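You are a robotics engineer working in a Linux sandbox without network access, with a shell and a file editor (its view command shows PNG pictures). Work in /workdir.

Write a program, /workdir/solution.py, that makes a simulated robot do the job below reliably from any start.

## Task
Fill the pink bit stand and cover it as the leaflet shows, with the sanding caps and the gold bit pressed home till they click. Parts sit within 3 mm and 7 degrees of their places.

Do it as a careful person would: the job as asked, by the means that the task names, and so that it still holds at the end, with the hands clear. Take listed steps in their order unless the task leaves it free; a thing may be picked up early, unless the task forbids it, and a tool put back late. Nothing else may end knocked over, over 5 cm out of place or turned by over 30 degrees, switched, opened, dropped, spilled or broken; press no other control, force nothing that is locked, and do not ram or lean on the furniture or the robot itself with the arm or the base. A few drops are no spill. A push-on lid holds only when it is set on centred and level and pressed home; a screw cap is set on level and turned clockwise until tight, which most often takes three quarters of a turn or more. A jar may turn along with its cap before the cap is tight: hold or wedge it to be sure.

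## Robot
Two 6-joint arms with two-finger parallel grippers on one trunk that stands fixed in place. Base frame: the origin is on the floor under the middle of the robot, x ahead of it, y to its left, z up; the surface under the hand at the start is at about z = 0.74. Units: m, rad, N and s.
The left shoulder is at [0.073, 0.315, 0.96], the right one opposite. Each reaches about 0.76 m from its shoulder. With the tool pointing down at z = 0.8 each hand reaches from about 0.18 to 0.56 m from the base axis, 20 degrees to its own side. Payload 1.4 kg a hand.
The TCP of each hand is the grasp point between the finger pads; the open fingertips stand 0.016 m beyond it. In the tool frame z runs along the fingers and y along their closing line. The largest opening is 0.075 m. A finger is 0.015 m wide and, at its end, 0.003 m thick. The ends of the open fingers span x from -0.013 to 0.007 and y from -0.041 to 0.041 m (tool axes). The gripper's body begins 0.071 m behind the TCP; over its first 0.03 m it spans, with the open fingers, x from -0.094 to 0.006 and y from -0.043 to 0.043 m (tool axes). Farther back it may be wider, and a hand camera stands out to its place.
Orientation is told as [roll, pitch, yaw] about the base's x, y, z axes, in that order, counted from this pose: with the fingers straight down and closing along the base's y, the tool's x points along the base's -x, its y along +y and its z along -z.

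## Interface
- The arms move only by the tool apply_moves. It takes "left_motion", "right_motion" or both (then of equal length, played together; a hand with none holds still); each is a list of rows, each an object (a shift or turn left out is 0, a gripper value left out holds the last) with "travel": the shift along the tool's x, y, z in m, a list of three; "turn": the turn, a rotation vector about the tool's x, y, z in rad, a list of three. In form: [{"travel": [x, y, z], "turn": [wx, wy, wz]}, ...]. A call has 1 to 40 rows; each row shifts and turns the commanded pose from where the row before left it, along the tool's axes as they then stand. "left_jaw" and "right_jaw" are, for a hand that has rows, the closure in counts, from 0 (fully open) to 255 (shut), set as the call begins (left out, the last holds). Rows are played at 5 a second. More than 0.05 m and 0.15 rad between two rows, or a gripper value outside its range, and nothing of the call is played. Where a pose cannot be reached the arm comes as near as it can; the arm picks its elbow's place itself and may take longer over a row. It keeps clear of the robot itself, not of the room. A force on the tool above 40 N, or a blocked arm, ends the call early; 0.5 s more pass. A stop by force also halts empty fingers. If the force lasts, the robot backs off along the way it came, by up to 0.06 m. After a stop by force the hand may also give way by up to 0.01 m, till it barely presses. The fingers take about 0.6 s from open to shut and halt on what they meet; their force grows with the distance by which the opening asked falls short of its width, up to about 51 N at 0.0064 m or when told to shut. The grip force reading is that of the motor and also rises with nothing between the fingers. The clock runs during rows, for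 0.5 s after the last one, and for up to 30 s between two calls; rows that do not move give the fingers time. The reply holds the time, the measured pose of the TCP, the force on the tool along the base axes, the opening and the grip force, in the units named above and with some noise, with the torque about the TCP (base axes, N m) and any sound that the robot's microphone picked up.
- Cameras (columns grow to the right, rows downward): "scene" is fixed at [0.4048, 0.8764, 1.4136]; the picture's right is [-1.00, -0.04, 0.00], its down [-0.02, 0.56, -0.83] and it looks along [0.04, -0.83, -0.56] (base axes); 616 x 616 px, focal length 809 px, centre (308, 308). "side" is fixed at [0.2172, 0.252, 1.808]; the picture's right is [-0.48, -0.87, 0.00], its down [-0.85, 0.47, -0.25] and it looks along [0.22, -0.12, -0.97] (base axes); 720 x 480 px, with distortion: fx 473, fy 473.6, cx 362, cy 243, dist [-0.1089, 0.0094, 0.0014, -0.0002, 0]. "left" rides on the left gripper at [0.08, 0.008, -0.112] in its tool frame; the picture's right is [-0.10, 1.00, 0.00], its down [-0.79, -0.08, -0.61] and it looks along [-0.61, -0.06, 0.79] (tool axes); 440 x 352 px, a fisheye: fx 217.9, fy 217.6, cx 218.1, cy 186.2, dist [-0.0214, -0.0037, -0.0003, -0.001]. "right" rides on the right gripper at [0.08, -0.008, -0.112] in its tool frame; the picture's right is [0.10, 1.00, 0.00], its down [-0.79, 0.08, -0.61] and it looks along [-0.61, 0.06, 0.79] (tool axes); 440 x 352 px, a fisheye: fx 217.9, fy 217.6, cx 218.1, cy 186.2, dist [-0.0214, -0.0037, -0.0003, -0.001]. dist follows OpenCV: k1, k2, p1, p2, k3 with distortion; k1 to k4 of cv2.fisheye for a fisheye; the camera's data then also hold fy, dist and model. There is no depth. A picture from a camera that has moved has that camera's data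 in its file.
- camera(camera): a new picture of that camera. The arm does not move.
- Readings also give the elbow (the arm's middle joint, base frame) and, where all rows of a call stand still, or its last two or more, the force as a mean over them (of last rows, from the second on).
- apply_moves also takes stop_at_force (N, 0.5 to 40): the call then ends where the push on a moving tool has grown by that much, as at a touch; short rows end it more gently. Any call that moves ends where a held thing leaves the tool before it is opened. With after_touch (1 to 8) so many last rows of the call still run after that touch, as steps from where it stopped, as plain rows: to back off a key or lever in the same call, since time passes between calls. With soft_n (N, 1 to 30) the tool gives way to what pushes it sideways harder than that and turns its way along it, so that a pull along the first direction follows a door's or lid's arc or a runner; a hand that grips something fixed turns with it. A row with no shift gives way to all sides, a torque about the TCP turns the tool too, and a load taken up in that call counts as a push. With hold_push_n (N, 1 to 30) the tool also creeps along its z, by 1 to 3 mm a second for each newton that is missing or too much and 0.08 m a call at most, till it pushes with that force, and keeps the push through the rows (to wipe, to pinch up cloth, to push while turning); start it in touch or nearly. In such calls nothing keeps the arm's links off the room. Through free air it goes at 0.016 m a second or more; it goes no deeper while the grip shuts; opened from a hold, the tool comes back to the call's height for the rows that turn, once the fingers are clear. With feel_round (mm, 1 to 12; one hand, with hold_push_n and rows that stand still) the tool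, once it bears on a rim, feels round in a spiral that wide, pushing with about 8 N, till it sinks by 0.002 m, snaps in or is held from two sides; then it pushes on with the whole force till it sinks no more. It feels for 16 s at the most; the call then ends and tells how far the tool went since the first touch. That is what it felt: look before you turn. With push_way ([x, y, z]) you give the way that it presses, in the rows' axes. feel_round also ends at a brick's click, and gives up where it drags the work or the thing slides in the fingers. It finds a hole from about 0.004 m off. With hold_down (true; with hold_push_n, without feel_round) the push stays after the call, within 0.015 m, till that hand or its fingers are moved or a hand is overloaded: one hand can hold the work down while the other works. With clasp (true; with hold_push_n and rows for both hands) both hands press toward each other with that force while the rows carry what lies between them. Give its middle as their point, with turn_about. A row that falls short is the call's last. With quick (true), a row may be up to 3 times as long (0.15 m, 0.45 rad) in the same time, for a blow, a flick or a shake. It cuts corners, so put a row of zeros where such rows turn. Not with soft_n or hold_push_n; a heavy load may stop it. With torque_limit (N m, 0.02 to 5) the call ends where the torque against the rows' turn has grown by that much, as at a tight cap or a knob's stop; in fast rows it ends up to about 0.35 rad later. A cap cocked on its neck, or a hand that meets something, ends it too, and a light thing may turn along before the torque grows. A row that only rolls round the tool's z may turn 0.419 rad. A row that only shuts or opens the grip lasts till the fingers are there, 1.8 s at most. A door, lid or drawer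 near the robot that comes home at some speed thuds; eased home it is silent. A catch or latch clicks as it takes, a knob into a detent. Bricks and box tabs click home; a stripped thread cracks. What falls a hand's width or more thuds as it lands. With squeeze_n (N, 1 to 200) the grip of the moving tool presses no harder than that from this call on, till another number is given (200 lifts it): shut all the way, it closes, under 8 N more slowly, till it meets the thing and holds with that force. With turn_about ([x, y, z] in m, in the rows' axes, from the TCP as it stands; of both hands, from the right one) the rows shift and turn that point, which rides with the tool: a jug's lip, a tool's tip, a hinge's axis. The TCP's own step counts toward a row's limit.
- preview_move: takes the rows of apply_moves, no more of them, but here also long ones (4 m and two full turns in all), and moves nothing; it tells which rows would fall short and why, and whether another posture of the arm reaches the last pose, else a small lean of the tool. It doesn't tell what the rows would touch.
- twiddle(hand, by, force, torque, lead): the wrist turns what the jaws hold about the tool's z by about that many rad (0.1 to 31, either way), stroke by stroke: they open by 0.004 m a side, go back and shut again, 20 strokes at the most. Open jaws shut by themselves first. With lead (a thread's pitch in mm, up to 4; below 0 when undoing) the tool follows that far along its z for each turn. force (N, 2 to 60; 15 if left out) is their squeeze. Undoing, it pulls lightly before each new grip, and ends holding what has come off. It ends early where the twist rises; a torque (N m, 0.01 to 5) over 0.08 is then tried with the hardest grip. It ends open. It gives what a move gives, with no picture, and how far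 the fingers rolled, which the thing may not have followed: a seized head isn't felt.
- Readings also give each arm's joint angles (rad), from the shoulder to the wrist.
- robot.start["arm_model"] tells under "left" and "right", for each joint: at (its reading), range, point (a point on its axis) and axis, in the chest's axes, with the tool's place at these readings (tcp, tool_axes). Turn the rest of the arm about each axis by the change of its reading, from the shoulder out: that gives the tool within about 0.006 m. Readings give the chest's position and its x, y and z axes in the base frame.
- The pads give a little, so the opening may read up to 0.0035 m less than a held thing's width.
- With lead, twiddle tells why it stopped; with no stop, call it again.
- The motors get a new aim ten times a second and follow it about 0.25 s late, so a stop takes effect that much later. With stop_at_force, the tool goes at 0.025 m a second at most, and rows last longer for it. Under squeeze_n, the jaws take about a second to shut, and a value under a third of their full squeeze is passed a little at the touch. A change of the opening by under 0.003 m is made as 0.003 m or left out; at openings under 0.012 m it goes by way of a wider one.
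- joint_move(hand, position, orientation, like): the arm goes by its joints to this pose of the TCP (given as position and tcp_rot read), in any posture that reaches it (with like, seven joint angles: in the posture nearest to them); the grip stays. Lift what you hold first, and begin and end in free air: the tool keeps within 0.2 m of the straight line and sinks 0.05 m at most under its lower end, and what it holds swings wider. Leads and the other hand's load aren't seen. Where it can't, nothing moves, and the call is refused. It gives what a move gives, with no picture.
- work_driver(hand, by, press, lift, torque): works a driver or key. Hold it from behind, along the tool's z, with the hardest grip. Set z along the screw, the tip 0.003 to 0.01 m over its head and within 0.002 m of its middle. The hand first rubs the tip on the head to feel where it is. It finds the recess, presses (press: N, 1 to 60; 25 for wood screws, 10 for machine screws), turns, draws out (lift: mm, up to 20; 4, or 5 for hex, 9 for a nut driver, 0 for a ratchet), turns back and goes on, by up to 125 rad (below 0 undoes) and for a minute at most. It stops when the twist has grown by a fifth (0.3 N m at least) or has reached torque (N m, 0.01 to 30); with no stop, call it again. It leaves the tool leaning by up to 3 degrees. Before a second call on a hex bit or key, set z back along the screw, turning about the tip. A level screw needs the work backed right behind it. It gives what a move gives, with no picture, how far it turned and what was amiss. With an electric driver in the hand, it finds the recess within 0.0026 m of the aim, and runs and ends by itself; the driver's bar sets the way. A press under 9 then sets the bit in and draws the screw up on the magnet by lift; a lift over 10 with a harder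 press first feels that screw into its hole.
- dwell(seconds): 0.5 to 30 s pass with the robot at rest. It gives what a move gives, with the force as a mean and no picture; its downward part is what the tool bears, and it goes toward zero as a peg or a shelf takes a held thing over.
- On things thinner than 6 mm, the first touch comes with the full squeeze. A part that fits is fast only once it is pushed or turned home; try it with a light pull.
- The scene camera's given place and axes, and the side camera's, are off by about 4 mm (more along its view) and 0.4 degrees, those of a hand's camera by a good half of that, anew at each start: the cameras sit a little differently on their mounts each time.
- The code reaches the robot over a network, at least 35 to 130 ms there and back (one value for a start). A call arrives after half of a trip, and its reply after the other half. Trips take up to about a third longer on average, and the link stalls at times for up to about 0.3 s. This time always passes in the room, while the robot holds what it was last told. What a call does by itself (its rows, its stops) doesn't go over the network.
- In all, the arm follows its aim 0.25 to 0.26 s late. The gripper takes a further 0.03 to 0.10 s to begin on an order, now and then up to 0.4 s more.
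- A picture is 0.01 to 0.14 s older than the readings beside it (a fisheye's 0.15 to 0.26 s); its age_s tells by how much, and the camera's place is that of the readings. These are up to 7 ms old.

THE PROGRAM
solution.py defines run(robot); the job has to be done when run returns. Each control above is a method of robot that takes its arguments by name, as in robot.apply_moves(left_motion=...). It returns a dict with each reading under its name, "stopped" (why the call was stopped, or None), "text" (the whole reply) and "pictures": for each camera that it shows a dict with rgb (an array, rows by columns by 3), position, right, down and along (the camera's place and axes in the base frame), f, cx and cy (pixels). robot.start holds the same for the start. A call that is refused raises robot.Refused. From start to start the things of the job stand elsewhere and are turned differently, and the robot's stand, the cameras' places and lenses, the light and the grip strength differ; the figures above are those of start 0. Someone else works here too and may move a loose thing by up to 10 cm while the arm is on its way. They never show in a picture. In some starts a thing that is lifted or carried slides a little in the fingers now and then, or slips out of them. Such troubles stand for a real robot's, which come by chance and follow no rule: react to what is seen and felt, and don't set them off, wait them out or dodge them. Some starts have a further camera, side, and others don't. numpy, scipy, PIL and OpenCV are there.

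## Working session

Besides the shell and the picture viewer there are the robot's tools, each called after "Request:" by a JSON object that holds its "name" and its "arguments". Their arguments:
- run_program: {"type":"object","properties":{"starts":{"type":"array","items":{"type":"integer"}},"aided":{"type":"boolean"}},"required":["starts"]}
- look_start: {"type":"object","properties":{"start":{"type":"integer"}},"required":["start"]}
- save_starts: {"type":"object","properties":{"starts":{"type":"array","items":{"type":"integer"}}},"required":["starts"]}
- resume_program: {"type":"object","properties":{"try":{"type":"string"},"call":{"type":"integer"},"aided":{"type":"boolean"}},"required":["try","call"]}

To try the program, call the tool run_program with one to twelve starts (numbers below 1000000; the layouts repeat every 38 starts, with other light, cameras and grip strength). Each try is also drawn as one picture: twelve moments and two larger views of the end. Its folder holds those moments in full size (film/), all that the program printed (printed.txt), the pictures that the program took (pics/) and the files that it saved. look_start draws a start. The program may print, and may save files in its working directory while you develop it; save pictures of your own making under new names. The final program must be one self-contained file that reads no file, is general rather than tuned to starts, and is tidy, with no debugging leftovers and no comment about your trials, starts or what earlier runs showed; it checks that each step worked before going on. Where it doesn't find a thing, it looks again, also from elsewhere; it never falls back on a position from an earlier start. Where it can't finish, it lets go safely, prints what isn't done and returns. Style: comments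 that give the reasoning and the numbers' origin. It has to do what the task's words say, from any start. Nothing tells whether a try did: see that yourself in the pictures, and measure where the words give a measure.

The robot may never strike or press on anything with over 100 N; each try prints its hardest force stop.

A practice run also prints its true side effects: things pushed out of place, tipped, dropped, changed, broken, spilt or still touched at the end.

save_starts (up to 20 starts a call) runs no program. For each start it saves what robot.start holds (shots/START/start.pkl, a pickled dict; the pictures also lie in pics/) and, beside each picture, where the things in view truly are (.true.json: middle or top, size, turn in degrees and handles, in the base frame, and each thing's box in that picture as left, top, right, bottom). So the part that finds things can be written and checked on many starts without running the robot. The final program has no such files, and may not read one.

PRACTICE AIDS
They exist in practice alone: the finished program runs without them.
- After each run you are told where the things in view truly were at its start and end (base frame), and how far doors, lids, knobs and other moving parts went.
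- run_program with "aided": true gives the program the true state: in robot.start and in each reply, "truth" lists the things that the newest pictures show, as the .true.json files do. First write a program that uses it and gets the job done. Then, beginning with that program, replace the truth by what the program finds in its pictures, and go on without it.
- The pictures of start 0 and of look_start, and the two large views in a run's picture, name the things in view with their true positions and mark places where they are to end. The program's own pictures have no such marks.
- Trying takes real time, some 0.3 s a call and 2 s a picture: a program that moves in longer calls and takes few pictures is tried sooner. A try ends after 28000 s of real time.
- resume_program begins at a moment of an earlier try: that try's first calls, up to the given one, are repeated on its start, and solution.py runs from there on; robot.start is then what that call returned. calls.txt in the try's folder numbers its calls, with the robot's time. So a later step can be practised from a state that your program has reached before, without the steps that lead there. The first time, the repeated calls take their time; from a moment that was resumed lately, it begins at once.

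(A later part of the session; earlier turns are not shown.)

```bash
cd /workdir/src; cat k_job.py
```

```text
from j_scene import *


# ---------------------------------------------------------------- the job

SIZES = ("small", "medium", "large")
STEPS = [("orange", "blue", "green"), ("yellow", "pink", "white"), tuple(size + " mandrel" for size in SIZES),
         tuple(size + " cap" for size in SIZES), ("purple", "red"), ("cover",), ("handpiece",), ("gold",)]
ATTEMPTS = 9                       # for each thing; laying it out to take it anew uses one up
PINCH = np.array([0, 0, 0.012])    # the point of the tool that has to be exact in a grasp
EMPTY = 0.5 * MM                   # shut jaws read 0.1 mm, and 1 mm on a shank
PIN_RISK = 0.7                     # beyond this the tray is better not held down at all
COVER_SEAT = UP * STAND_BOXES[0].high[2]
CUP_FLOOR = np.array([*CUP[:2], 0.010])
COLLET = CUP_FLOOR + UP * make_parts()["handpiece"].length


class Socket:
    """A place in the stand's frame for a part's foot. The foot meets it at the mouth, is surely in from
    one depth on, is let go at another and comes to rest at a third. play scales the search for it."""

    def __init__(self, mouth, sure, let_go, rest, play=MM):
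        self.mouth, self.sure, self.let_go, self.play = mouth, sure, let_go, play
        self.seat = frame(None, mouth - UP * rest)


class Job:
    def __init__(self, robot):
        self.rig = Rig(robot)
        self.scene = Scene(self.rig)
        self.tracker, self.parts = self.rig.tracker, self.scene.parts
        self.done, self.doubts = set(), []
        self.tried = {name: [] for step in STEPS for name in step}      # grasps, so that the next differs
        self.bias = dict.fromkeys(HANDS, np.array([-0.5 * MM, 0]))       # where holes have turned out to be
        self.collet = COLLET               # the handpiece's top, in the stand's frame
        self.part = self.grip = None       # what is held, and how
        self.pinning = None                # the hand that holds the tray down
        self.cover_seat = None             # the one of its two like places that the held cover is to take

    def stand(self):
        return self.tracker.body("stand")

    def socket(self, part):
        """The holes have a cone from 1 mm over the block's top to 1 mm under it. A cap comes to rest on
        its mandrel's collar, and the mandrel tapers for its top 4 mm."""
        if part.name in HOLES:
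            return Socket(HOLES[part.name] + UP * MM, 6.5 * MM, 11 * MM, HOLE_DEPTH + MM)
        if part.is_cap:
            mandrel = self.parts[part.name.replace("cap", "mandrel")]
            shaft = mandrel.length - mandrel.profile[0, 0]
            top = HOLES[mandrel.name] + UP * (mandrel.length - HOLE_DEPTH)
            return Socket(top, 6 * MM, min(shaft - 2.5 * MM, 12 * MM), shaft, 1.3 * MM)
        if part.name == "handpiece":
            depth = CUP[2] - CUP_FLOOR[2]
            return Socket(CUP, 30 * MM, depth - MM, depth, 1.6 * MM)
        return Socket(self.collet, 6.5 * MM, 11 * MM, HOLE_DEPTH)

    def goal(self, part):
        """The part's frame when it is let go, and the loose things to keep clear of then."""
        socket = self.socket(part)
        below = self.parts.get(part.name.replace("cap", "mandrel"))
        return self.stand() @ frame(None, socket.mouth - UP * socket.let_go), self.scene.loose(part, below)

    def onward(self, part):
        goal, loose = self.goal(part)
        return {hand: goal_risks(self.rig.arms[hand], part, goal, self.scene.fixed(), loose) for hand in HANDS}

    # ------------------------------------------------------------ taking and laying down

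    def wedged(self, part):
        """Whether a bit sticks in the tray's block beside the holes, or has withstood a plain pull."""
        foot, neck = carry(inverse(self.tracker.body("tray")), [part.point(0), part.point(HOLE_DEPTH)])
        astray = norm((TRAY_HOLES - neck)[:, :2]).min() > 2 * MM or self.tried[part.name]
        return bool(part.is_bit and part.axis[2] > 0.6 and TRAY_BOXES[1].distance(foot) < 0.5 * MM and astray)

    def plan(self, part, onward=None, ignored=()):
        """At a wedged bit the nearer hand pulls, as one at full stretch is too soft, and the other holds
        the tray down if there is room for it."""
        arms, fixed, loose = self.rig.arms, self.scene.fixed(), self.scene.loose(*ignored)
        reach = {hand: norm(part.centre - SHOULDER[hand]) for hand in HANDS}
        hands, pin = [hand for hand in HANDS if reach[hand] < 0.8], None
        if self.wedged(part):
            *hands, far = sorted(HANDS, key=reach.get)
            pin = best_pin(arms[far], far, self.tracker.body("tray"), part, fixed, loose)
            if pin.risk < PIN_RISK:
                loose = Room([], [loose.balls, arm_balls(arms[far], arms[far].angles(pin.pose)) + (0, 0, 0, 4 * MM)])
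        plans = [best_grasp(arms[hand], hand, part, onward and onward[hand], fixed, loose, self.tried[part.name], bool(pin))
                 for hand in hands]
        plan = min([Plan(), *plans], key=lambda plan: plan.risk)
        plan.pin = pin
        return plan

    def choose(self, part):
        """The least risky next move: take the part to its goal, lay it out, or lay out one that is in
        its way. Returns the part to take, the grasp, and whether it is for the goal."""
        direct = self.plan(part, self.onward(part))
        options = [(direct.risk, part, direct, True)]
        if direct.risk > 0.17 and part.name != "handpiece":
            aside = self.plan(part)
            options.append((aside.risk + 0.1, part, aside, False))
        for other in self.parts.values():
            if (min(o[0] for o in options) > 0.3 and other is not part and other.centre is not None
                    and other.name not in self.scene.seats and norm(other.centre - part.centre) < 0.05):
                first = self.plan(other)
                options.append((first.risk + self.plan(part, None, [other]).risk + 0.1, other, first, False))
        DEV.log("options", [(round(o[0], 2), o[1].name, o[3]) for o in options])  #DEV
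        risk, *choice = min(options, key=lambda option: option[0])
        if risk > 1:
            raise Setback("no way to take the " + part.name)
        return choice

    def hold(self, part, grip):
        self.part, self.grip = part, grip
        self.scene.loads[grip.hand] = part.balls(grip.held)

    def drop(self):
        """The hand no longer has its load; it will be looked for from under the fingers on."""
        hand = self.grip.hand
        if self.part and self.part.centre is None:
            self.part.lose(np.r_[self.rig.pose(hand)[:2, 3], TABLE + 0.01])
        self.scene.loads[hand], self.part, self.grip = NO_LOAD, None, None

    def descend(self, hand, origin, goal):
        """Come down on a place from over it; the last stretch is short, so that it is straight. Returns
        by how much the place is missed."""
        for height, tries in ((0.012, 3), (0, 2)):
            self.rig.bring(hand, origin, goal + UP * height)
            miss = self.rig.settle(hand, origin, goal + UP * height, tries=tries)
        return norm(miss)

    def pin_tray(self, pin):
        rig, scene, tray = self.rig, self.scene, self.tracker.body("tray")
        scene.stow(OTHER[pin.hand])
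        rig.travel(pin.hand, shifted(pin.pose, UP * 0.04), scene.room(), jaw=0)
        scene.look(pin.hand)
        if not alike(tray, self.tracker.body("tray")):
            raise Setback("the tray is no longer where it was")
        self.pinning = pin.hand
        self.descend(pin.hand, THUMB, carry(pin.pose, THUMB))
        self.press(pin.hand, THUMB, 16, rig.clicks, 5 * MM)

    def unpin(self):
        """The hand that holds the tray leaves last, as it lies under the other."""
        hand, self.pinning = self.pinning, None
        if hand:
            self.scene.stow(OTHER[hand])
            for _ in range(2):                 # the first stage mostly unbends the arm
                self.rig.rise(hand, 0.025)

    def draw_out(self, hand):
        """A wedged shank withstands a jerk, in which the head only slides in the fingers, but it yields to
        a steady pull of 10 N by some 0.1 mm a second. The hand's camera tells how far the tray comes along;
        the first 2 mm of that are the arm's flexing. A tray that is not held down lifts at about 3 N."""
        rig, stuck = self.rig, 10 * MM
        tray, seen = self.scene.sight_tray(hand, self.tracker.body("tray"))
        start = carry(rig.pose(hand), PINCH)
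        spot = carry(inverse(tray), start)
        for _ in range(220):
            lift = (carry(tray, spot) - start)[2]
            drawn = (carry(rig.pose(hand), PINCH) - start)[2] - lift
            DEV.draw(self, lift, drawn, tray)  #DEV
            step = min((7 if self.pinning else 3.5 * seen) * MM - lift, (rig.push(hand) + 13) * 0.5 * MM, 2.5 * MM)
            if step < 1.5 * MM and drawn > HOLE_DEPTH + 7 * MM:        # the head has crept in the fingers
                break
            if step < 1.5 * MM or rig.push(hand) < -6:
                stuck = max(drawn, stuck)
            if drawn > min(stuck + 10 * MM, 36 * MM):
                return
            rig.move(hand, UP * max(step, -2 * MM), hold=38)
            self.still_held()
            tray, seen = self.scene.sight_tray(hand, tray)
        raise Setback("the pull does not free the " + self.part.name)

    def take(self, part, plan):
        rig, scene, hand, height = self.rig, self.scene, plan.hand, way_down(part)[-1]
        DEV.plan("take", part, plan)  #DEV
        self.tried[part.name].append(plan.pose)
        scene.stow(OTHER[hand])
        if plan.pin: DEV.log("pin", plan.pin.risk, (carry(plan.pin.pose, THUMB) - part.centre) / MM, plan.pin.pose[:3, 2])  #DEV
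        if plan.pin and plan.pin.risk < PIN_RISK:
            self.pin_tray(plan.pin)
        rig.travel(hand, shifted(plan.pose, UP * height), scene.room(), jaw=plan.opening)
        shift = scene.recheck(part, hand)
        miss = self.descend(hand, PINCH, carry(plan.pose, PINCH) + shift)
        DEV.log("miss", (carry(plan.pose, PINCH) + shift - carry(rig.pose(hand), PINCH)) / MM, "push", rig.push(hand))  #DEV
        DEV.snap(hand, "down", scene)  #DEV
        self.tracker.loosen("tray", TOUCHED * (6 if plan.pin else 1))
        if miss > 4 * MM:                      # in free air it is under 2.5 mm
            raise Setback("the fingers do not get round the " + part.name)
        rig.play(hand, [], hold=6, jaw=0, squeeze_n=25 if part.is_cap else 200)
        width = rig.opening(hand)
        DEV.log("width", width / MM, "planned", round(plan.width / MM, 1))  #DEV
        if not EMPTY < width < plan.width + 5 * MM:
            if width <= EMPTY:
                scene.ghosts.append(part.centre)
            rig.jaws(hand, plan.opening)
            raise Setback("the fingers did not close on the " + part.name)
        way = part.axis if part.is_bit and part.axis[2] > 0.8 else UP         # out of its hole
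        part.lose(part.centre)
        self.hold(part, plan)
        if not plan.pin:
            rig.move(hand, way * 0.5 * height, 0.01)
        elif not attempt(self.draw_out, hand):
            rig.jaws(hand, plan.opening)
            self.drop()
            raise Setback("the " + part.name + " has to be taken anew")
        rig.rise(hand, 0.6 * height)
        self.unpin()
        self.still_held()

    def still_held(self):
        if self.rig.opening(self.grip.hand) < EMPTY:
            raise Setback("it slipped out of the fingers")

    def lay_out(self):
        """Put the held part on the bare end of the table, pointing the way that suits its goal."""
        rig, scene, part, grip = self.rig, self.scene, self.part, self.grip
        later = {hand: risks[SLANTS.searchsorted(54 * DEG)] for hand, risks in self.onward(part).items()}
        plan, lying = best_lay(rig.arms, grip, part, later, scene.fixed(), scene.loose())
        DEV.plan("lay", part, plan)  #DEV
        if lying is None:
            raise Setback("nowhere to lay the " + part.name)
        scene.stow(OTHER[grip.hand])
        rig.travel(grip.hand, shifted(plan.pose, UP * 0.035), scene.room(), scene.loads[grip.hand])
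        scene.look(grip.hand)
        self.descend(grip.hand, PINCH, carry(plan.pose, PINCH))
        rig.jaws(grip.hand, max(plan.opening, rig.opening(grip.hand) + LET_GO))
        part.put(lying)
        self.tried[part.name].clear()
        self.drop()
        rig.rise(grip.hand, 0.045)

    def measure(self):
        """Show the held part to the other hand. It may turn out to be another size than it was taken for."""
        rig, scene, grip, hand = self.rig, self.scene, self.grip, self.grip.hand
        scene.stow(OTHER[hand])
        width = rig.opening(hand) + MM
        kin = [p for p in self.parts.values() if p.colour == self.part.colour and p.name not in self.scene.seats]
        kin = [p for p in kin if np.abs(2 * p.radii - width).min() < 1.5 * MM] or [self.part]
        for showing, looking in gauge_poses(rig.arms, hand, Room(scene.boxes(), [scene.balls()])):
            rig.travel(hand, showing, scene.room(), scene.loads[hand])
            rig.travel(OTHER[hand], looking, scene.room(), jaw=0.004)
            picture = rig.picture(OTHER[hand])
            scene.stow(OTHER[hand])
            self.still_held()
            view = side_view(picture, rig.pose(hand), width)
            if not view: DEV.save(picture, "nofingers", width=width, hand=hand)  #DEV
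            fits = [(*gauge(view, part, grip.held), part) for part in kin if view]
            share, held, part = max(fits, key=lambda f: f[0] + 0.05 * (f[2] is self.part), default=(0, None, None))
            DEV.gauge(view, fits, grip, width)  #DEV
            if share > 0.5:
                break
        if share <= 0.5:
            raise Setback("how the " + self.part.name + " is held is not to be seen")
        if part is not self.part:
            self.part.centre, self.part.axis = part.centre, part.axis
            part.lose(None)
        grip.held, grip.width = held, width
        self.hold(part, grip)

    # ------------------------------------------------------------ putting in

    def sink(self, hand, origin, level, depths):
        """Lower a point of the tool to depths under a level, stage by stage, until it is stopped: it then
        lags behind the command, by about a millimetre for 2.5 N. Returns the depth reached and the lag."""
        rig = self.rig
        free, asked = rig.push(hand), level - carry(rig.pose(hand), origin)[2]
        for depth in depths:
            rig.move(hand, -UP * (depth - asked), 0.004)
            asked, reached = depth, level - carry(rig.pose(hand), origin)[2]
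            if asked - reached > (1.3 * MM if rig.push(hand) > free + 4.5 else 4 * MM):
                break
        return reached, asked - reached

    def watch_goal(self):
        """A picture of the holding hand; returns whether it tells where the goal is. The handpiece
        leans anew whenever it is touched, so its collet is sighted itself."""
< truncated lines 278-321 >
...t. Returns
        whether the tool met anything: it may seem to sink by 0.6 mm for each newton, but not by more."""
        rig = self.rig
        spot = carry(rig.pose(hand), origin)
        for _ in range(30):
            moved = carry(rig.pose(hand), origin) - spot
            if rig.clicks > clicks or rig.push(hand) > most or norm(moved[:2]) > 6 * MM:
                break
            if -moved[2] > 12 * MM + 0.6 * MM * max(rig.push(hand), 0):
                return False
            rig.move(hand, -0.9 * moved * (1, 1, 0) - UP * step)
            DEV.log("  press", (carry(rig.pose(hand), origin) - spot) / MM, rig.push(hand), rig.clicks - clicks)  #DEV
        return True

    def ease(self, hand, aim):
        """Take the command back to where it was before a push, so that the tool leaves along its way in."""
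        rig = self.rig
        rig.follow(hand, rig.straight(hand, rig.pose(hand), shifted(rig.pose(hand), aim[:3, 3] - rig.aim[hand][:3, 3])), 0.01)

    def thumb(self, hand, top, most, clicks):
        """Press on a point with the shut fingertips, as upright as the arm can hold them there."""
        rig, scene = self.rig, self.scene
        azimuth, tilt = (a.ravel() for a in np.meshgrid(bearing(hand, top) + np.arange(-90, 91, 15) * DEG, SLANTS))
        poses = placed(tool_axes(azimuth, tilt), top, THUMB)
        under = Room([], [scene.balls()[norm((scene.balls()[:, :3] - top)[:, :2]) > 6 * MM]])
        risks = pose_risks(rig.arms[hand], poses, 0, scene.fixed(), under, (0, 0.02)) + 0.15 * tilt ** 2
        rig.travel(hand, shifted(poses[risks.argmin()], UP * 0.02), scene.room(), jaw=0)
        before = self.stand()
        scene.look(hand, scene.marks)
        top = carry(self.stand() @ inverse(before), top)
        rig.bring(hand, THUMB, top + UP * 4 * MM)
        rig.settle(hand, THUMB, top + UP * 2.5 * MM)
        unloaded = rig.aim[hand]
        self.press(hand, THUMB, most, clicks)
        self.ease(hand, unloaded)
        rig.rise(hand, 0.03)

    def over_goal(self):
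        """Carry the held part to just over its goal. The stand is looked at first from where nothing in
        it can be hit, as it may have been moved."""
        rig, scene, part, grip, hand = self.rig, self.scene, self.part, self.grip, self.grip.hand
        for _ in range(3):
            stand, (goal, loose) = self.stand(), self.goal(part)
            poses, risks = goal_plan(rig.arms[hand], goal, grip.held, grip.width, scene.fixed(), loose, way_down(part))
            DEV.log("goal risk", risks.min().round(2), "slant", round(slant_of(grip.held) / DEG))  #DEV
            if risks.min() > 0.4:
                raise Setback("the " + part.name + " cannot be put in as it is held")
            over = shifted(poses[risks.argmin()], UP * (self.socket(part).let_go + 0.04))
            rig.travel(hand, over, scene.room(), scene.loads[hand])
            self.still_held()
            if not self.watch_goal():
                scene.find_landmark("stand", OTHER[hand])
                scene.stow(OTHER[hand])
            if alike(stand, self.stand()):
                return rig.bring(hand, grip.held[:3, 3], carry(self.stand(), self.socket(part).mouth) + UP * 0.012)
        raise Setback("the stand does not stay put")

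    def put_in(self, clicks):
        """Take the held part to its place and let it go there. If it does not go in, it may have moved
        in the fingers, so it is measured again. The handpiece mirrors the room and cannot be measured."""
        rig, hand = self.rig, self.grip.hand
        for _ in range(2):
            if self.part.name != "handpiece":
                self.measure()
            part, grip = self.part, self.grip
            self.over_goal()
            if self.thread() and (part.name != "gold" or self.press(hand, grip.held[:3, 3], 30, clicks)):
                rig.jaws(hand, grip.width + LET_GO)
                part.put(self.stand() @ self.socket(part).seat)
                self.drop()
                rig.rise(hand, way_down(part)[-1])
                return part
            DEV.log("again")  #DEV
            rig.rise(hand, way_down(part)[-1] + 0.015)
        raise Setback("the " + self.part.name + " did not go in")

    def confirm(self, part, hand, clicks):
        """See that a part sits in its place, and press it home if it has to click or is stuck high."""
        scene, seat = self.scene, self.socket(part).seat
        if part.name == "handpiece":
            scene.seats[part.name] = seat
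            return self.find_top()
        within = 4 * MM
        if part.name == "gold":                    # it leans to and fro with the handpiece
            seat, within = frame(None, (*CUP[:2], seat[2, 3])), 11 * MM
        must_click = part.is_cap or part.name == "gold"
        for most in (22, 34, 34, 0):
            errors = (scene.seat_error(part, seat, scene.scan(part.centre, count, CLOSE, scene.marks, hand, 45 * DEG), within)
                      for count in (2, 4))
            error = next((error for error in errors if error is not None), None)
            if error is None:
                raise Setback("the " + part.name + " is not in its place")
            home = self.rig.clicks > clicks if must_click else error[2] < 2.5 * MM
            if home or not most:
                break
            top = carry(self.stand() @ seat, UP * part.length) + error * (1 if part.name == "gold" else (0.5, 0.5, 1))
            self.thumb(hand, top, most if must_click else 8, clicks)
        scene.seats[part.name] = seat
        if not home:
            self.doubts.append("the " + part.name + " is in its place, but not surely home")

    def find_top(self):
        """The handpiece has some play in its cup, so its collet has to be looked for."""
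        top = self.scene.locate_collet(carry(self.stand(), COLLET), 7 * MM)
        self.collet = carry(inverse(self.stand()), top)

    def install(self, part):
        """One attempt to get a part into its place."""
        if part.name == "handpiece":
            part.centre = self.scene.locate_collet(part.point(part.length), 6 * MM) - UP * (part.length - part.middle)
        else:
            self.scene.locate(part)
        part, plan, for_goal = self.choose(part)
        self.take(part, plan)
        if not for_goal:
            return self.lay_out()
        clicks = self.rig.clicks
        part = self.put_in(clicks)
        self.confirm(part, plan.hand, clicks)
        self.done.add(part.name)

    # ------------------------------------------------------------ the cover

    def take_cover(self):
        """Take it by the knob, in a way that also suits one of its two like turns on the stand."""
        rig, scene = self.rig, self.scene
        scene.find_landmark("cover")
        scene.scan(carry(self.tracker.body("cover"), UP * 0.04), 2, (0.2, 0.23), list(LANDMARKS))
        cover, lifts = self.tracker.body("cover"), (0, 0.01, 0.03, 0.12)
        DEV.cover("found", self)  #DEV
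        azimuth, tilt, height = (a.ravel() for a in np.meshgrid(SPINS, SLANTS, np.arange(66, 73, 1.5) * MM))
        held = inverse_all(placed(tool_axes(azimuth, tilt), height[:, None] * UP, (0.001, 0, 0.01)))
        own = Room([COVER_BOX]).clearance(inverse_all(held), 0.04)
        keep = (own > 1.5 * MM) & (own < 3.2 * MM)
        held, poses, fixed = held[keep], cover @ inverse_all(held[keep]), scene.fixed("cover")
        options = []
        for hand in HANDS:
            first = pose_risks(rig.arms[hand], poses, 0.04, fixed, scene.loose(), lifts) + 0.1 * tilt[keep] ** 2
            for turn in (0, np.pi):
                seat = frame(rot(UP * turn), COVER_SEAT)
                goals = self.stand() @ seat @ inverse_all(held)
                risks = first + pose_risks(rig.arms[hand], goals, 0.03, fixed, scene.loose(), (0, 0.08))
                risks += 0.02 * norm(rig.arms[hand].angles(goals, 1) - rig.arms[hand].angles(poses, 1))
                i = risks.argmin()
                options.append((Plan(risks[i], hand, poses[i], 0.04, held[i], 0.018), seat))
        plan, seat = min(options, key=lambda option: option[0].risk)
        DEV.log("cover plan", plan.hand, round(plan.risk, 2), plan.pose[:3, 2].round(2).tolist(), "y in cover", plan.held[1, :3].round(2).tolist())  #DEV
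        if plan.risk > 1:
            raise Setback("no way to take the cover")
        scene.stow(OTHER[plan.hand])
        rig.travel(plan.hand, shifted(plan.pose, UP * 0.04), scene.room(), jaw=plan.opening)
        if "cover" not in scene.look(plan.hand, list(LANDMARKS)).marks or gap(cover, self.tracker.body("cover"))[0] > 0.01:
            raise Setback("the cover is no longer where it was")
        DEV.cover("hover", self)  #DEV
        self.descend(plan.hand, PINCH, carry(self.tracker.body("cover") @ inverse(plan.held), PINCH))
        rig.play(plan.hand, [], hold=6, jaw=0, squeeze_n=200)
        DEV.log("width", rig.opening(plan.hand) / MM)  #DEV
        if abs(rig.opening(plan.hand) - 0.017) > 3 * MM:
            rig.jaws(plan.hand, plan.opening)
            raise Setback("the fingers did not close on the cover's knob")
        self.grip = plan
        rims = np.concatenate([box_balls(Box(COVER_BOX.low, (*COVER_BOX.high[:2], z)), 0.012) for z in (0, 0.059)])
        scene.loads[plan.hand] = np.c_[carry(plan.held, rims[:, :3]), rims[:, 3]]
        self.cover_seat = seat
        rig.move(plan.hand, UP * 0.02, 0.008)

    def watch_cover(self, both):
        """Measure how the cover is held and where it is, in the same pictures as the stand."""
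        grip, hand = self.grip, self.grip.hand
        self.still_held()
        self.tracker.place("cover", self.rig.pose(hand) @ grip.held, IN_HAND)
        views = [self.scene.look(hand, ("stand", "cover"))]
        if both:
            middle = carry(self.tracker.body("cover"), UP * 0.02)
            views += self.scene.scan(middle, 1, (0.2, 0.23, 0.26), ("stand", "cover"), OTHER[hand], 45 * DEG)
        DEV.cover("watch " + str([v.marks for v in views]), self)  #DEV
        grip.held = inverse(self.rig.pose(hand)) @ self.tracker.body("cover")

    def cover_error(self, seat):
        """How far the cover's lower corners are from their places, at the most: (sideways, up)."""
        corners = COVER_BOX.corners()[::2]
        off = carry(self.tracker.body("cover"), corners) - carry(self.stand() @ seat, corners)
        return norm(off[:, :2]).max(), off[:, 2].max()

    def put_cover(self):
        rig, scene = self.rig, self.scene
        if not self.grip:
            self.take_cover()
        grip, hand, seat, drop = self.grip, self.grip.hand, self.cover_seat, STAND_TOP - COVER_SEAT[2]

        def over(height, aside=0):
            return self.stand() @ frame(None, (0, aside, height)) @ seat @ inverse(grip.held)

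        rig.rise(hand, max(TABLE + 0.19 - rig.pose(hand)[2, 3], 0.01))
        self.watch_cover(False)
        rig.travel(hand, over(0.08), scene.room("cover"), scene.loads[hand])
        self.watch_cover(False)
        rig.align(hand, over(0.06), grip.held[:3, 3])
        self.watch_cover(False)
        # Pictures tell least well how it is rolled about its length, so further tries go to the sides.
        for aside in np.array([0, 0, 1.3, -1.3, 2.4, -2.4]) * MM:
            rig.align(hand, over(drop + 5 * MM, aside), grip.held[:3, 3])
            self.watch_cover(True)
            rig.align(hand, over(drop + 2.5 * MM, aside), grip.held[:3, 3])
            depth, lag = self.sink(hand, grip.held[:3, 3], TABLE + STAND_TOP, np.array([3, 6, 9, 13]) * MM)
            self.watch_cover(True)
            DEV.log("cover depth", depth / MM, lag / MM, np.array(self.cover_error(seat)) / MM)  #DEV
            if self.cover_error(seat)[1] < 8 * MM:         # it is round the block, and can only fall home
                break
            rig.move(hand, UP * (depth + lag + 6 * MM))
        rig.jaws(hand, grip.opening)
        self.drop()
        rig.rise(hand, 0.04)
        self.tracker.place("cover", self.tracker.body("cover"), IN_HAND)
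        views = scene.scan(carry(self.stand(), UP * 0.03), 3, (0.2, 0.23), ("stand", "cover"), hand)
        DEV.cover("end " + str([v.marks for v in views]) + str(np.array(self.cover_error(seat)) / MM), self)  #DEV
        if max(self.cover_error(seat)) > 3.5 * MM or not any("cover" in view.marks for view in views):
            raise Setback("the cover does not sit")
        scene.marks += ("cover",)
        self.done.add("cover")

    # ------------------------------------------------------------ the whole

    def get_clear(self):
        """After a setback: raise the hands, and lay down a part that is still held."""
        rig = self.rig
        if self.grip and rig.opening(self.grip.hand) < EMPTY:
            self.drop()
        for hand in HANDS:
            if rig.pose(hand)[2, 3] < TABLE + 0.1 and hand != self.pinning:
                rig.rise(hand, 0.04)
        self.unpin()
        if self.part:
            self.lay_out()

    def let_go(self):
        """The last resort: lower what is held until it rests on something, and open."""
        if self.grip:
            hand, level = self.grip.hand, self.rig.pose(self.grip.hand)[2, 3]
            attempt(self.sink, hand, np.zeros(3), level, np.arange(0.004, level - TABLE - TIP, 0.004))
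            self.rig.jaws(hand, self.rig.opening(hand) + 2 * LET_GO)
            self.drop()
            self.rig.rise(hand, 0.06)

    def ready(self, name):
        """A cap needs its mandrel, and the gold bit the handpiece."""
        needs = "handpiece" if name == "gold" else name.replace("cap", "mandrel")
        return name not in self.done and (needs == name or needs in self.done)

    def hardship(self, name):
        """Upright parts go first, and those not yet found last: taking one away may bare another."""
        part = self.parts.get(name)
        return 1 if part is None or part.centre is None else 0.5 * (part.axis[2] < 0.8)

    def work(self):
        if not persist(self.scene.survey):
            return
        for step in STEPS:
            spent = dict.fromkeys(step, 0)
            while todo := [name for name in step if self.ready(name) and spent[name] < ATTEMPTS]:
                name = min(todo, key=lambda name: spent[name] // 2 + self.hardship(name))
                spent[name] += 1
                DEV.log("=====", name, spent[name], "t", self.rig.reply["time_s"])  #DEV
                worked = attempt(self.put_cover) if name == "cover" else attempt(self.install, self.parts[name])
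                if not worked and not persist(self.get_clear):
                    persist(self.let_go)
            persist(self.let_go)


def run(robot):
    job = Job(robot)
    DEV.job = job  #DEV
    job.work()
    for hand in HANDS:
        persist(job.scene.stow, hand)
    missing = [name for step in STEPS for name in step if name not in job.done]
    print("Not done: " + ", ".join(missing + job.doubts) if missing or job.doubts else "All is in its place.")
```

```bash
cd /workdir/src; cat j_scene.py; cat ../devkit.py; cat ../build.py
```

```text
from i_gauge import *


# ---------------------------------------------------------------- what is where

LANDMARK_BOXES = {"tray": TRAY_BOXES, "stand": STAND_BOXES + [CUP_BOX], "plate": [PLATE_BOX, HOLDER_BOX],
                  "cover": [COVER_BOX, KNOB_BOX]}
LEAFLET = Box((-0.006, -0.228, -0.1), (0.3, 0.228, 0.31), None, frame(rot(EY * 32 * DEG)))
# The robot keeps its hands off its own plinth and shoulders; this is that reach, plus 15 mm.
OWN_BODY = [Box((-1, -0.46, 0), (0.195, 0.46, 0.885)), Box((-1, -0.38, 0), (0.12, 0.38, 1.3))]
# Until a thing is found, the hands keep out of all the room in which it may be.
UNSEEN = {"tray": Box((0.3, -0.1, 0), (0.8, 0.6, 0.80)), "stand": Box((0.3, -0.4, 0), (0.8, 0.3, 0.80)),
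          "plate": Box((0.45, -0.5, 0), (0.8, -0.05, 0.855)), "cover": Box((0.3, -0.55, 0), (0.8, -0.05, 0.83))}
FAR_SIDE = Box((0, -0.7, -0.1), (0.3, 0.7, 0.4), None, flat_frame(0.615, 0, 0) @ LEAFLET.M)
FAIR_FIT = 0.3                     # true parts score some 0.6 to 1, shadows and prints less


def best_pose(part, patches, seed, starts):
    """Fit a part from a wide search and from some likely poses; then try it the other way round."""
    tries = [Fit(part, patches, centre, axis, 1.5 * MM, 0.2) for centre, axis in starts]
    if seed is not None:
        tries.append(Fit(part, patches, seed, UP, 3 * MM, 2))
    best = max(tries, key=lambda fit: fit.score)
    flipped = Fit(part, patches, best.centre, -best.axis, 1.5 * MM, 0.25)
    return max(best, flipped, key=lambda fit: fit.score)


def find_parts(views, boxes, parts, low, high, taken, ghosts):
    """Poses for parts of one colour between two corners, as {part: fit}. taken are balls that other
    parts fill; ghosts are places where the fingers found nothing."""
    colour = parts[0].colour
    seeds = [p.centre for p in parts if p.centre is not None]
    peaks = colour_peaks(views, boxes, colour, low, high, 9 if colour == "mandrel" else len(parts) + 2)
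    for score, peak in peaks:
        if score > 0.3 * peaks[0][0] and all(norm(peak - seed) > 7 * MM for seed in seeds):
            seeds.append(peak)
    places = []
    for seed in seeds:
        patches, fits = Patches(views, seed, colour, boxes, taken), {}
        for part in sorted(parts, key=lambda p: "medium" not in p.name):
            # Standing on end is so narrow a niche that a wide search may pass it by.
            starts = [(seed, UP)] + [(f.centre, f.axis) for f in fits.values()][:1]
            starts += [(p.centre, p.axis) for p in parts if p.centre is seed]
            fits[part] = fit = best_pose(part, patches, seed if part.is_cap or not fits else None, starts)
            fit.merit -= 0.12 * sum(norm(fit.centre - ghost) < 8 * MM for ghost in ghosts)
            if fit.merit < FAIR_FIT - 0.12:
                break
        places.append(fits)
    kept = []
    for fits in sorted(places, key=lambda fits: -max(f.merit for f in fits.values())):
        best = max(fits.values(), key=lambda f: f.merit)
        if best.merit > FAIR_FIT and np.all(norm(taken[:, :3] - best.centre) > taken[:, 3] + 2 * MM):
            kept.append(fits)
            taken = np.r_[taken, [np.r_[best.centre, 6 * MM]]]
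    merit = np.array([[fits[p].merit if p in fits else 0 for fits in kept] for p in parts]).reshape(len(parts), -1)
    merit[merit < FAIR_FIT - 0.05] = 0
    return {parts[i]: kept[j][parts[i]] for i, j in zip(*linear_sum_assignment(-merit)) if merit[i, j] > 0}


def find_collet(views, guess, reach):
    """The handpiece's top, a bright ring round a dark hole: (their contrast, its middle). One view
    tells nothing of the distance, which then stays as guessed."""
    for step, half in ((0.7 * MM, reach), (0.2 * MM, 0.8 * MM)):
        steps = np.arange(-half, half + step / 2, step)
        if len(views) == 1:
            shifts = grid(steps, steps, 0)[..., :2] @ np.array(across(unit(guess - views[0].eye)))
        else:
            shifts = np.stack(np.meshgrid(steps, steps, steps[np.abs(steps) < 3 * MM]), -1)
        cells = guess + shifts.reshape(-1, 1, 3)
        score = np.zeros(len(cells))
        for view in views:
            uv = view.project(cells + np.r_[0.7 * MM * circle(4), 3.7 * MM * circle(12)])
            light = np.log(view.read(uv).mean(-1) + 20)
            score += (np.sort(light[:, 4:])[:, :8].mean(1) - light[:, :4].mean(1)) * view.shows(uv).all(1)
        guess = cells[score.argmax(), 0]
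    return score.max() / max(len(views), 1), guess


CLOSE, WIDE = (0.15, 0.18, 0.22), (0.25, 0.29, 0.33)       # distances to look from
SPOTS = grid([0.3, 0.45, 0.6], np.arange(-0.45, 0.5, 0.18), TABLE + 0.01).reshape(-1, 3)     # views that span the table
USUAL = {"tray": (0.48, 0.2), "stand": (0.47, 0), "plate": (0.54, -0.28), "cover": (0.48, -0.3)}   # where to look first
HAZE = Box((0.33, -0.7, 0), (0.9, 0.7, TABLE + 0.025))     # a hand that only looks stays over whatever may lie there


class Scene:
    """What is known of the things on the table, and the looking that keeps it true."""

    def __init__(self, rig):
        self.rig, self.tracker, self.parts = rig, rig.tracker, make_parts()
        self.seats = {}                    # for each part that is in its place, its frame in the stand's
        self.loads = dict.fromkeys(HANDS, NO_LOAD)
        self.ghosts = []
        self.leaflet = FAR_SIDE
        self.surveyed = None               # where the tray was when all round it was last looked over
        self.marks = ("stand",)            # the landmarks that tell where the stand is

    def boxes(self, *but):
        return [box.at(self.tracker.body(name)) for name in self.tracker.anchor if name not in but
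                for box in LANDMARK_BOXES[name]]

    def balls(self, *but):
        return np.concatenate([NO_LOAD] + [p.balls() for p in self.parts.values()
                                           if p.centre is not None and p not in but])

    def fixed(self, *but):
        boxes = self.boxes(*but)
        unseen = [box for name, box in UNSEEN.items() if name not in self.tracker.anchor or
                  name == "tray" and self.surveyed is None]
        return Room(boxes + unseen + OWN_BODY + [self.leaflet], map(box_balls, boxes))

    def loose(self, *but):
        return Room([], [self.balls(*but)])

    def room(self, *but):
        return Room(self.fixed(*but).boxes, [self.balls(*but)])

    def stow(self, hand):
        """Park a hand. If the other is in its way, that one goes first."""
        def park(hand):
            if gap(self.rig.pose(hand), PARKED[hand])[0] > 0.04:
                self.rig.travel(hand, PARKED[hand], self.room(), self.loads[hand])

        if not attempt(park, hand):
            park(OTHER[hand])
            park(hand)

    def look(self, hand, marks=("tray", "stand")):
        covers = [ball_cloud(balls) for p in self.parts.values() if p.centre is not None
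                  for balls in np.split(p.balls(), [4] if p.is_bit else [])]       # head and shank apart
        covers += [carry(self.rig.pose(h), ball_cloud(load)) for h, load in self.loads.items() if 0 < len(load) < 20]
        view = self.rig.look(hand, marks, covers)
        for name, seat in self.seats.items():
            self.parts[name].put(self.tracker.body("stand") @ seat)
        if "plate" in view.marks and self.parts["handpiece"].last is None and "handpiece" not in self.seats:
            self.parts["handpiece"].put(self.tracker.body("plate") @ frame(None, HOLDER))
        DEV.view(view, self)  #DEV
        return view

    def sight_tray(self, hand, guess):
        """The tray's frame while it is pulled at, and whether it showed. It need not lie flat then, so
        nothing is learnt from it."""
        view = self.look(hand, ())
        local = view.seen_from(guess)
        edges = tray_edges(local.eye)
        if local.shows(local.project(edges.point)).sum() >= 25:
            for spread in (0.5 * IN_HAND, 2 * IN_HAND):
                match = Match(local, edges, np.diag(spread ** 2))
                DEV.log("   tray share", match.share, match.support)  #DEV
                if match.share > 0.33:
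                    return view.pose @ match.seen, True
        return guess, False

    def scan(self, target, count, distances=CLOSE, marks=("tray", "stand"), hand=None, steep=52 * DEG, jaw=0.004):
        """Pictures of a point from some clear, near and unlike places."""
        rig = self.rig
        hand = hand or ("left" if target[1] > 0 else "right")
        if not len(self.loads[OTHER[hand]]):
            self.stow(OTHER[hand])
        room = self.room()
        room.boxes.append(HAZE)
        poses, sight = rig.viewpoints(hand, target, room, distances)
        if not len(poses):
            poses, sight = rig.viewpoints(hand, target, room, WIDE)
        if not len(poses):
            return []
        lines = target - sight[:, None] * np.geomspace(0.08, 0.6, 10)[:, None]
        hidden = np.any(self.room("cover").near(target, 0.2).distance(lines) < MM, 1)
        way, postures = unit(sight), rig.arms[hand].angles(poses)
        worth = (-1.2 * np.log(norm(sight)) - 0.7 * hidden - 0.7 * np.abs(np.arcsin(-way[:, 2]) - steep)
                 + 0.15 * RANDOM.random(len(poses)))
        views, novelty = [], np.ones(len(poses))
        for _ in range(count + 3):
            i = np.argmax(worth + 1.3 * novelty - 0.08 * np.abs(postures - rig.q[hand]).max(1))
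            novelty = np.minimum(novelty, angle(way, way[i]))
            if attempt(rig.travel, hand, poses[i], room, NO_LOAD, jaw):
                views.append(self.look(hand, marks))
            if len(views) == count:
                break
        return views

    def spots(self, near):
        return SPOTS[np.argsort(norm(SPOTS[:, :2] - near[:2]))]

    def find_landmark(self, name, hand=None, **options):
        """Two pictures of a landmark from afar, at first where it was or usually is, then anywhere."""
        first = self.tracker.body(name)[:3, 3] if name in self.tracker.anchor else np.r_[USUAL[name], TABLE]
        marks = [m for m in LANDMARKS if m == name or m in ("tray", *self.marks) and m in self.tracker.anchor]
        for spot in [first, first, *self.spots(first)]:
            views = self.scan(spot, 2, WIDE, marks, hand if spot is first else None, 60 * DEG, **options)
            if any(name in view.marks for view in views):
                return views
        raise Setback("the " + name + " is not to be seen")

    def survey(self):
        """Find everything. The first pictures are taken with open jaws, which place the cameras."""
        for hand in HANDS:
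            self.stow(hand)
        views = self.find_landmark("tray", "left", jaw=WIDE_OPEN) + self.find_landmark("stand", "left", jaw=WIDE_OPEN)
        others = [view for name in ("stand", "plate", "cover") for view in self.find_landmark(name, "right", jaw=WIDE_OPEN)]
        edge = find_leaflet(views + others)
        self.leaflet = FAR_SIDE if edge is None else LEAFLET.at(edge)
        self.survey_parts(views)

    def survey_parts(self, views=()):
        """The parts are in the tray or spilt round it."""
        middle = self.tracker.body("tray")[:3, 3] + UP * 0.015
        views = [*views, *self.scan(middle, 6, (0.18, 0.2, 0.23), hand="left")]
        self.update([view for view in views if "tray" in view.marks], middle, 0.19)
        self.surveyed = self.tracker.body("tray")

    def update(self, views, centre, reach, wanted=None):
        """Take in what some views show within reach of a point. The rings have the bits' colours."""
        views = [view.without([carry(self.tracker.body("stand"), hole + 0.009 * circle(12))
                               for hole in HOLES.values()], 0) for view in views]
        boxes = self.boxes("cover")
        low, high = np.r_[centre[:2] - reach, TABLE + 3 * MM], np.r_[centre[:2] + reach, TABLE + 0.06]
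        for colour in COLOURS[BACKGROUNDS:]:
            group = [p for p in self.parts.values() if p.colour == colour and p.name not in self.seats
                     and (p.centre is None or norm((p.centre - centre)[:2]) < reach - 0.01)]
            doubtful = [p for p in group if p.centre is None or p is wanted or not self.unmoved(p, views, boxes)]
            if doubtful:
                found = find_parts(views, boxes, group, low, high, self.balls(*group), self.ghosts)
                for part in group:
                    if part in found:
                        part.centre, part.axis = found[part].centre, found[part].axis
                        part.axis = UP if part.axis[2] > np.cos(14 * DEG) else part.axis
                        part.come_to_rest(boxes)
                        DEV.fit(part, found[part], self)  #DEV
                    elif part.centre is not None:
                        DEV.log("lost", part.name)  #DEV
                        part.lose(part.centre)

    def unmoved(self, part, views, boxes):
        fit = Fit(part, Patches(views, part.centre, part.colour, boxes, NO_LOAD), part.centre, part.axis, MM, 0.05)
        return fit.visible < 0.4 or fit.merit > FAIR_FIT + 0.1 and norm(fit.centre - part.centre) < 2.5 * MM

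    def locate(self, part):
        """Look afresh at a part and its neighbours; search the table if it is not where it was."""
        near = next(p for p in (part.centre, part.last, self.tracker.body("tray")[:3, 3]) if p is not None)
        for spot in [near, near, *self.spots(near)]:
            if part.centre is None:
                self.update(self.scan(spot, 4 if spot is near else 3, (0.2, 0.23, 0.26)), spot, 0.15)
            if part.centre is not None:
                self.update(self.scan(part.centre, 3), part.centre, 0.06, part)
            if not alike(self.surveyed, self.tracker.body("tray")):        # and so has what was in it
                self.survey_parts()
                continue
            if part.centre is not None:
                return
        raise Setback("the " + part.name + " is not to be found")

    def locate_collet(self, top, reach):
        """The middle of the handpiece's top, from steep views."""
        marks = self.marks if "handpiece" in self.seats else ("tray", "stand", "plate")
        for _ in range(2):
            contrast, found = find_collet(self.scan(top, 3, CLOSE, marks, "right", 75 * DEG), top, reach)
            DEV.log("collet", round(contrast, 2), (found - top) / MM)  #DEV
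            if contrast > 0.38:
                return found
        raise Setback("the handpiece's top is not to be seen")

    def recheck(self, part, hand):
        """From over a part, just before the hand goes down: by how much it lies off, as this hand sees it."""
        view = self.look(hand)
        if part.colour not in PALETTE:
            return np.zeros(3)
        patches = Patches([view], part.centre, part.colour, self.boxes("cover"), NO_LOAD)
        if not patches.views:
            return np.zeros(3)
        steps = np.arange(-4, 4.1, 0.4) * MM
        shifts = grid(steps, steps, 0).reshape(-1, 3)
        head, _, visible = patches.judge(part, part.centre + shifts, np.tile(part.axis, (len(shifts), 1)))
        quality = head / (visible + 0.05) + 0.3
        i = np.argmax(quality - (norm(shifts) / (10 * MM)) ** 2)
        DEV.log("recheck", round(quality[i], 2), round(visible[i] / patches.weight[0], 2), shifts[i] / MM, view.marks)  #DEV
        if visible[i] < 0.6 * patches.weight[0]:
            return np.zeros(3)
        if quality[i] < 0.12:
            raise Setback("the " + part.name + " is no longer where it was")
        return 0.7 * shifts[i] * (quality[i] > FAIR_FIT)

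    def seat_error(self, part, seat, views, within):
        """How far a part is from a seat in the stand (its frame there), or None if it is not about."""
        goal = self.tracker.body("stand") @ seat
        centre, boxes = carry(goal, UP * part.middle), self.boxes("cover")
        patches = Patches(views, centre, part.colour, boxes, NO_LOAD)
        fit = max((Fit(part, patches, centre + UP * h, UP, 0.3 * within, 0.06) for h in (0, 5 * MM)), key=lambda f: f.score)
        DEV.log("seat", part.name, round(fit.merit, 2), round(fit.quality, 2), round(fit.visible, 2), (fit.centre - centre) / MM, round(angle(fit.axis, UP) / DEG))  #DEV
        if fit.quality > FAIR_FIT and norm((fit.centre - centre)[:2]) < within and fit.axis[2] > 0.9:
            return fit.centre - centre
"""dev only: logging object DEV, given the solution's globals"""
import os,pickle,time,copy,traceback,numpy as np,cv2
np.set_printoptions(precision=1,suppress=True,linewidth=200)
def key(n): return n.replace(' polisher','').replace(' brush bit','').replace(' felt bit','').replace('sanding ','').replace('drill ','').replace('clear dust ','').replace('bit ','')
class Spy:
    def __init__(s,robot,D): s.r=robot; s.D=D; s.Refused=robot.Refused; s.start=robot.start; s.n=0; s.note(robot.start)
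    def note(s,r):
        for t in r.get('truth',[]): s.D.T[key(t['name'])]=t; s.D.Tn[key(t['name'])]=s.n
        odd=[l for l in r.get('text','').splitlines() if l.startswith(('heard','stopped'))]
        if 'out of reach' in r.get('text',''): s.D.log('   <<<',[l[:400] for l in r['text'].splitlines() if 'reach' in l])
        if odd or r.get('stopped'): s.D.log('   <<',s.n,odd,r.get('stopped'))
        return r
    def camera(s,camera): s.n+=1; return s.note(s.r.camera(camera=camera))
    def apply_moves(s,**k): s.n+=1; return s.note(s.r.apply_moves(**k))
    def dwell(s,**k): s.n+=1; return s.note(s.r.dwell(**k))
class Dev:
    def __init__(s,G):
        s.G=G; s.f=open('log.txt','a'); s.T={}; s.Tn={}; s.k=0; s.X=None; s.job=None; os.makedirs('views',exist_ok=True)
        s.start=int(os.getcwd().split('start')[-1]) if 'start' in os.getcwd() else -1
    def wrap(s,robot): s.spy=Spy(robot,s); s.T0=dict(s.T); return s.spy
    def log(s,*a):
        a=[round(float(x),2) if isinstance(x,(float,np.floating)) else x for x in a]
        print(*a,file=s.f,flush=True)
    def save(s,v,tag,**extra):
        rig=s.job.rig; d=dict(v.__dict__); d.pop('rgb'); d['shared']={}; d['raw']=cv2.imencode('.png',v.raw)[1]; d['free']=cv2.imencode('.png',v.free)[1]
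        d.update(gain=rig.gain[v.camera].copy(),poses={h:rig.pose(h) for h in rig.q},openings={h:rig.opening(h) for h in rig.q},bodies={n:rig.tracker.body(n) for n in rig.tracker.anchor},
                 tag=tag,truth=dict(s.T),X=s.world(),call=s.spy.n,parts={n:(p.centre,p.axis) for n,p in s.job.parts.items()},**extra)
        s.k+=1; pickle.dump(d,open(f'views/{s.k:03d}.pkl','wb')); s.log(f'  [v{s.k} {tag} {v.camera[0]} {"".join(m[0] for m in v.marks)} call {s.spy.n}]')
    def view(s,v,scene): s.save(v,'look')
    def snap(s,hand,tag,scene): s.save(s.job.rig.picture(hand),tag)
    def world(s):
        G=s.G; T=s.job.tracker
        if 'stand' in s.T and 'stand' in T.anchor and (s.X is None or s.k<16):
            st=s.T['stand']; S=T.body('stand')
            c=[G['flat_frame'](*st['centre'][:2],st['yaw']*G['DEG']+k*np.pi)@G['frame'](None,(-0.0243,0,0)) for k in (0,1)]
            St=min(c,key=lambda M:G['gap'](M,S)[1]); s.X=G['flat_frame'](S[0,3],S[1,3],np.arctan2(S[1,0],S[0,0]))@G['inverse'](St)
        return s.X
    def true(s,name):
        if name not in s.T or s.world() is None: return None
        t=s.T[name]; y=np.radians(t['yaw']+90); tl=np.radians(t['tilt'])
        return s.G['carry'](s.X,t['centre']),s.X[:3,:3]@np.array([np.cos(y)*np.sin(tl),np.sin(y)*np.sin(tl),np.cos(tl)]),t
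    def fit(s,part,fit,scene):
        t=s.true(part.name); e=''
        if t: e=f'err {(part.point(part.length/2)-t[0])*1000} tilt {t[2]["tilt"]}'
        s.log('  fit',part.name,f'm{fit.merit:.2f}',(part.centre*1000).round().astype(int).tolist(),part.axis.round(2).tolist(),e)
    def plan(s,tag,part,p):
        if p.pose is None: return s.log(tag,part.name,'none')
        s.log(tag,part.name,p.hand,f'risk {p.risk:.2f} slant {s.G["slant_of"](p.held)*57.3:.0f} w {p.width*1000:.1f} open {p.opening*1000:.0f} z',p.pose[:3,2].round(2).tolist(),'foot',p.held[:3,3]*1000,'h',s.G['height_of_hand'](p.pose[None],p.opening)*1000)
    def gauge(s,view,fits,grip,width):
        if view is None: return s.log('  gauge: no fingers')
        s.save(view,'gauge',expected=grip.held,width=width,fits=[(a,M,p.name) for a,M,p in fits])
        for a,M,p in fits: s.log('  gauge',p.name,round(a,2),'foot shift',(M[:3,3]-grip.held[:3,3])*1000,'swing',round((s.G['slant_of'](M)-s.G['slant_of'](grip.held))*57.3))
    def truth(s,part,job,foot): return ''
    def cover(s,tag,job):
        t=s.true('cover'); C=job.tracker.body('cover'); e=''
        if t: e=f'err {(s.G["carry"](C,(0,0,0.0375))-t[0])*1000} yaw {(np.degrees(np.arctan2(C[1,0],C[0,0])-np.arctan2(s.X[1,0],s.X[0,0]))-t[2]["yaw"]+90)%180-90:.1f} tilt {np.degrees(s.G["angle"](C[:3,2],(0,0,1))):.1f}/{t[2]["tilt"]}'
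        s.log('  cover',tag,(C[:3,3]*1000).round(1).tolist(),e)
    def draw(s,job,ahead,drawn,tray):
        rig=job.rig; h=job.grip.hand; t=s.T.get(job.part.name,{}); G=s.G
        s.log('draw t',round(rig.reply['time_s']),'ahead',round(ahead*1000,1),'drawn',round(drawn*1000,1),'F',rig.reply[h+'_contact_force'],'pin',rig.push(G['OTHER'][h]),'op',rig.opening(h)*1000,'tilt',np.degrees(G['angle'](tray[:3,2],(0,0,1))),'true',t.get('centre'),t.get('tilt'),'ref',s.T.get('small mandrel',{}).get('centre'))
import sys,glob,re
mode=sys.argv[1]; text=''
for f in sorted(glob.glob('/workdir/src/[a-z]_*.py')):
    t=open(f).read(); t=re.sub(r'^from [a-z]_\w+ import \*\n','',t,flags=re.M); text+=t
text=re.sub(r'\n{4,}','\n\n\n',text)
if mode=='final':
    text=''.join(l for l in text.splitlines(True) if '#DEV' not in l); assert 'DEV' not in text
else:
    text+='''

import sys; sys.path.insert(0,'/workdir')
import devkit,traceback,time
DEV=devkit.Dev(globals())
_run=run
def run(robot):
    t0=time.process_time()
    try: _run(DEV.wrap(robot))
    except SystemExit: pass
    except Exception: DEV.log(traceback.format_exc()); print(traceback.format_exc()[-200:])
    print('t',round(DEV.job.rig.reply['time_s']),'cpu',round(time.process_time()-t0),'calls',DEV.spy.n,'views',DEV.k)
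'''+''.join(a+'\n' for a in sys.argv[2:])
open('/workdir/solution.py','w').write(text); compile(text,'s','exec'); print(len(text.splitlines()),'lines')
```

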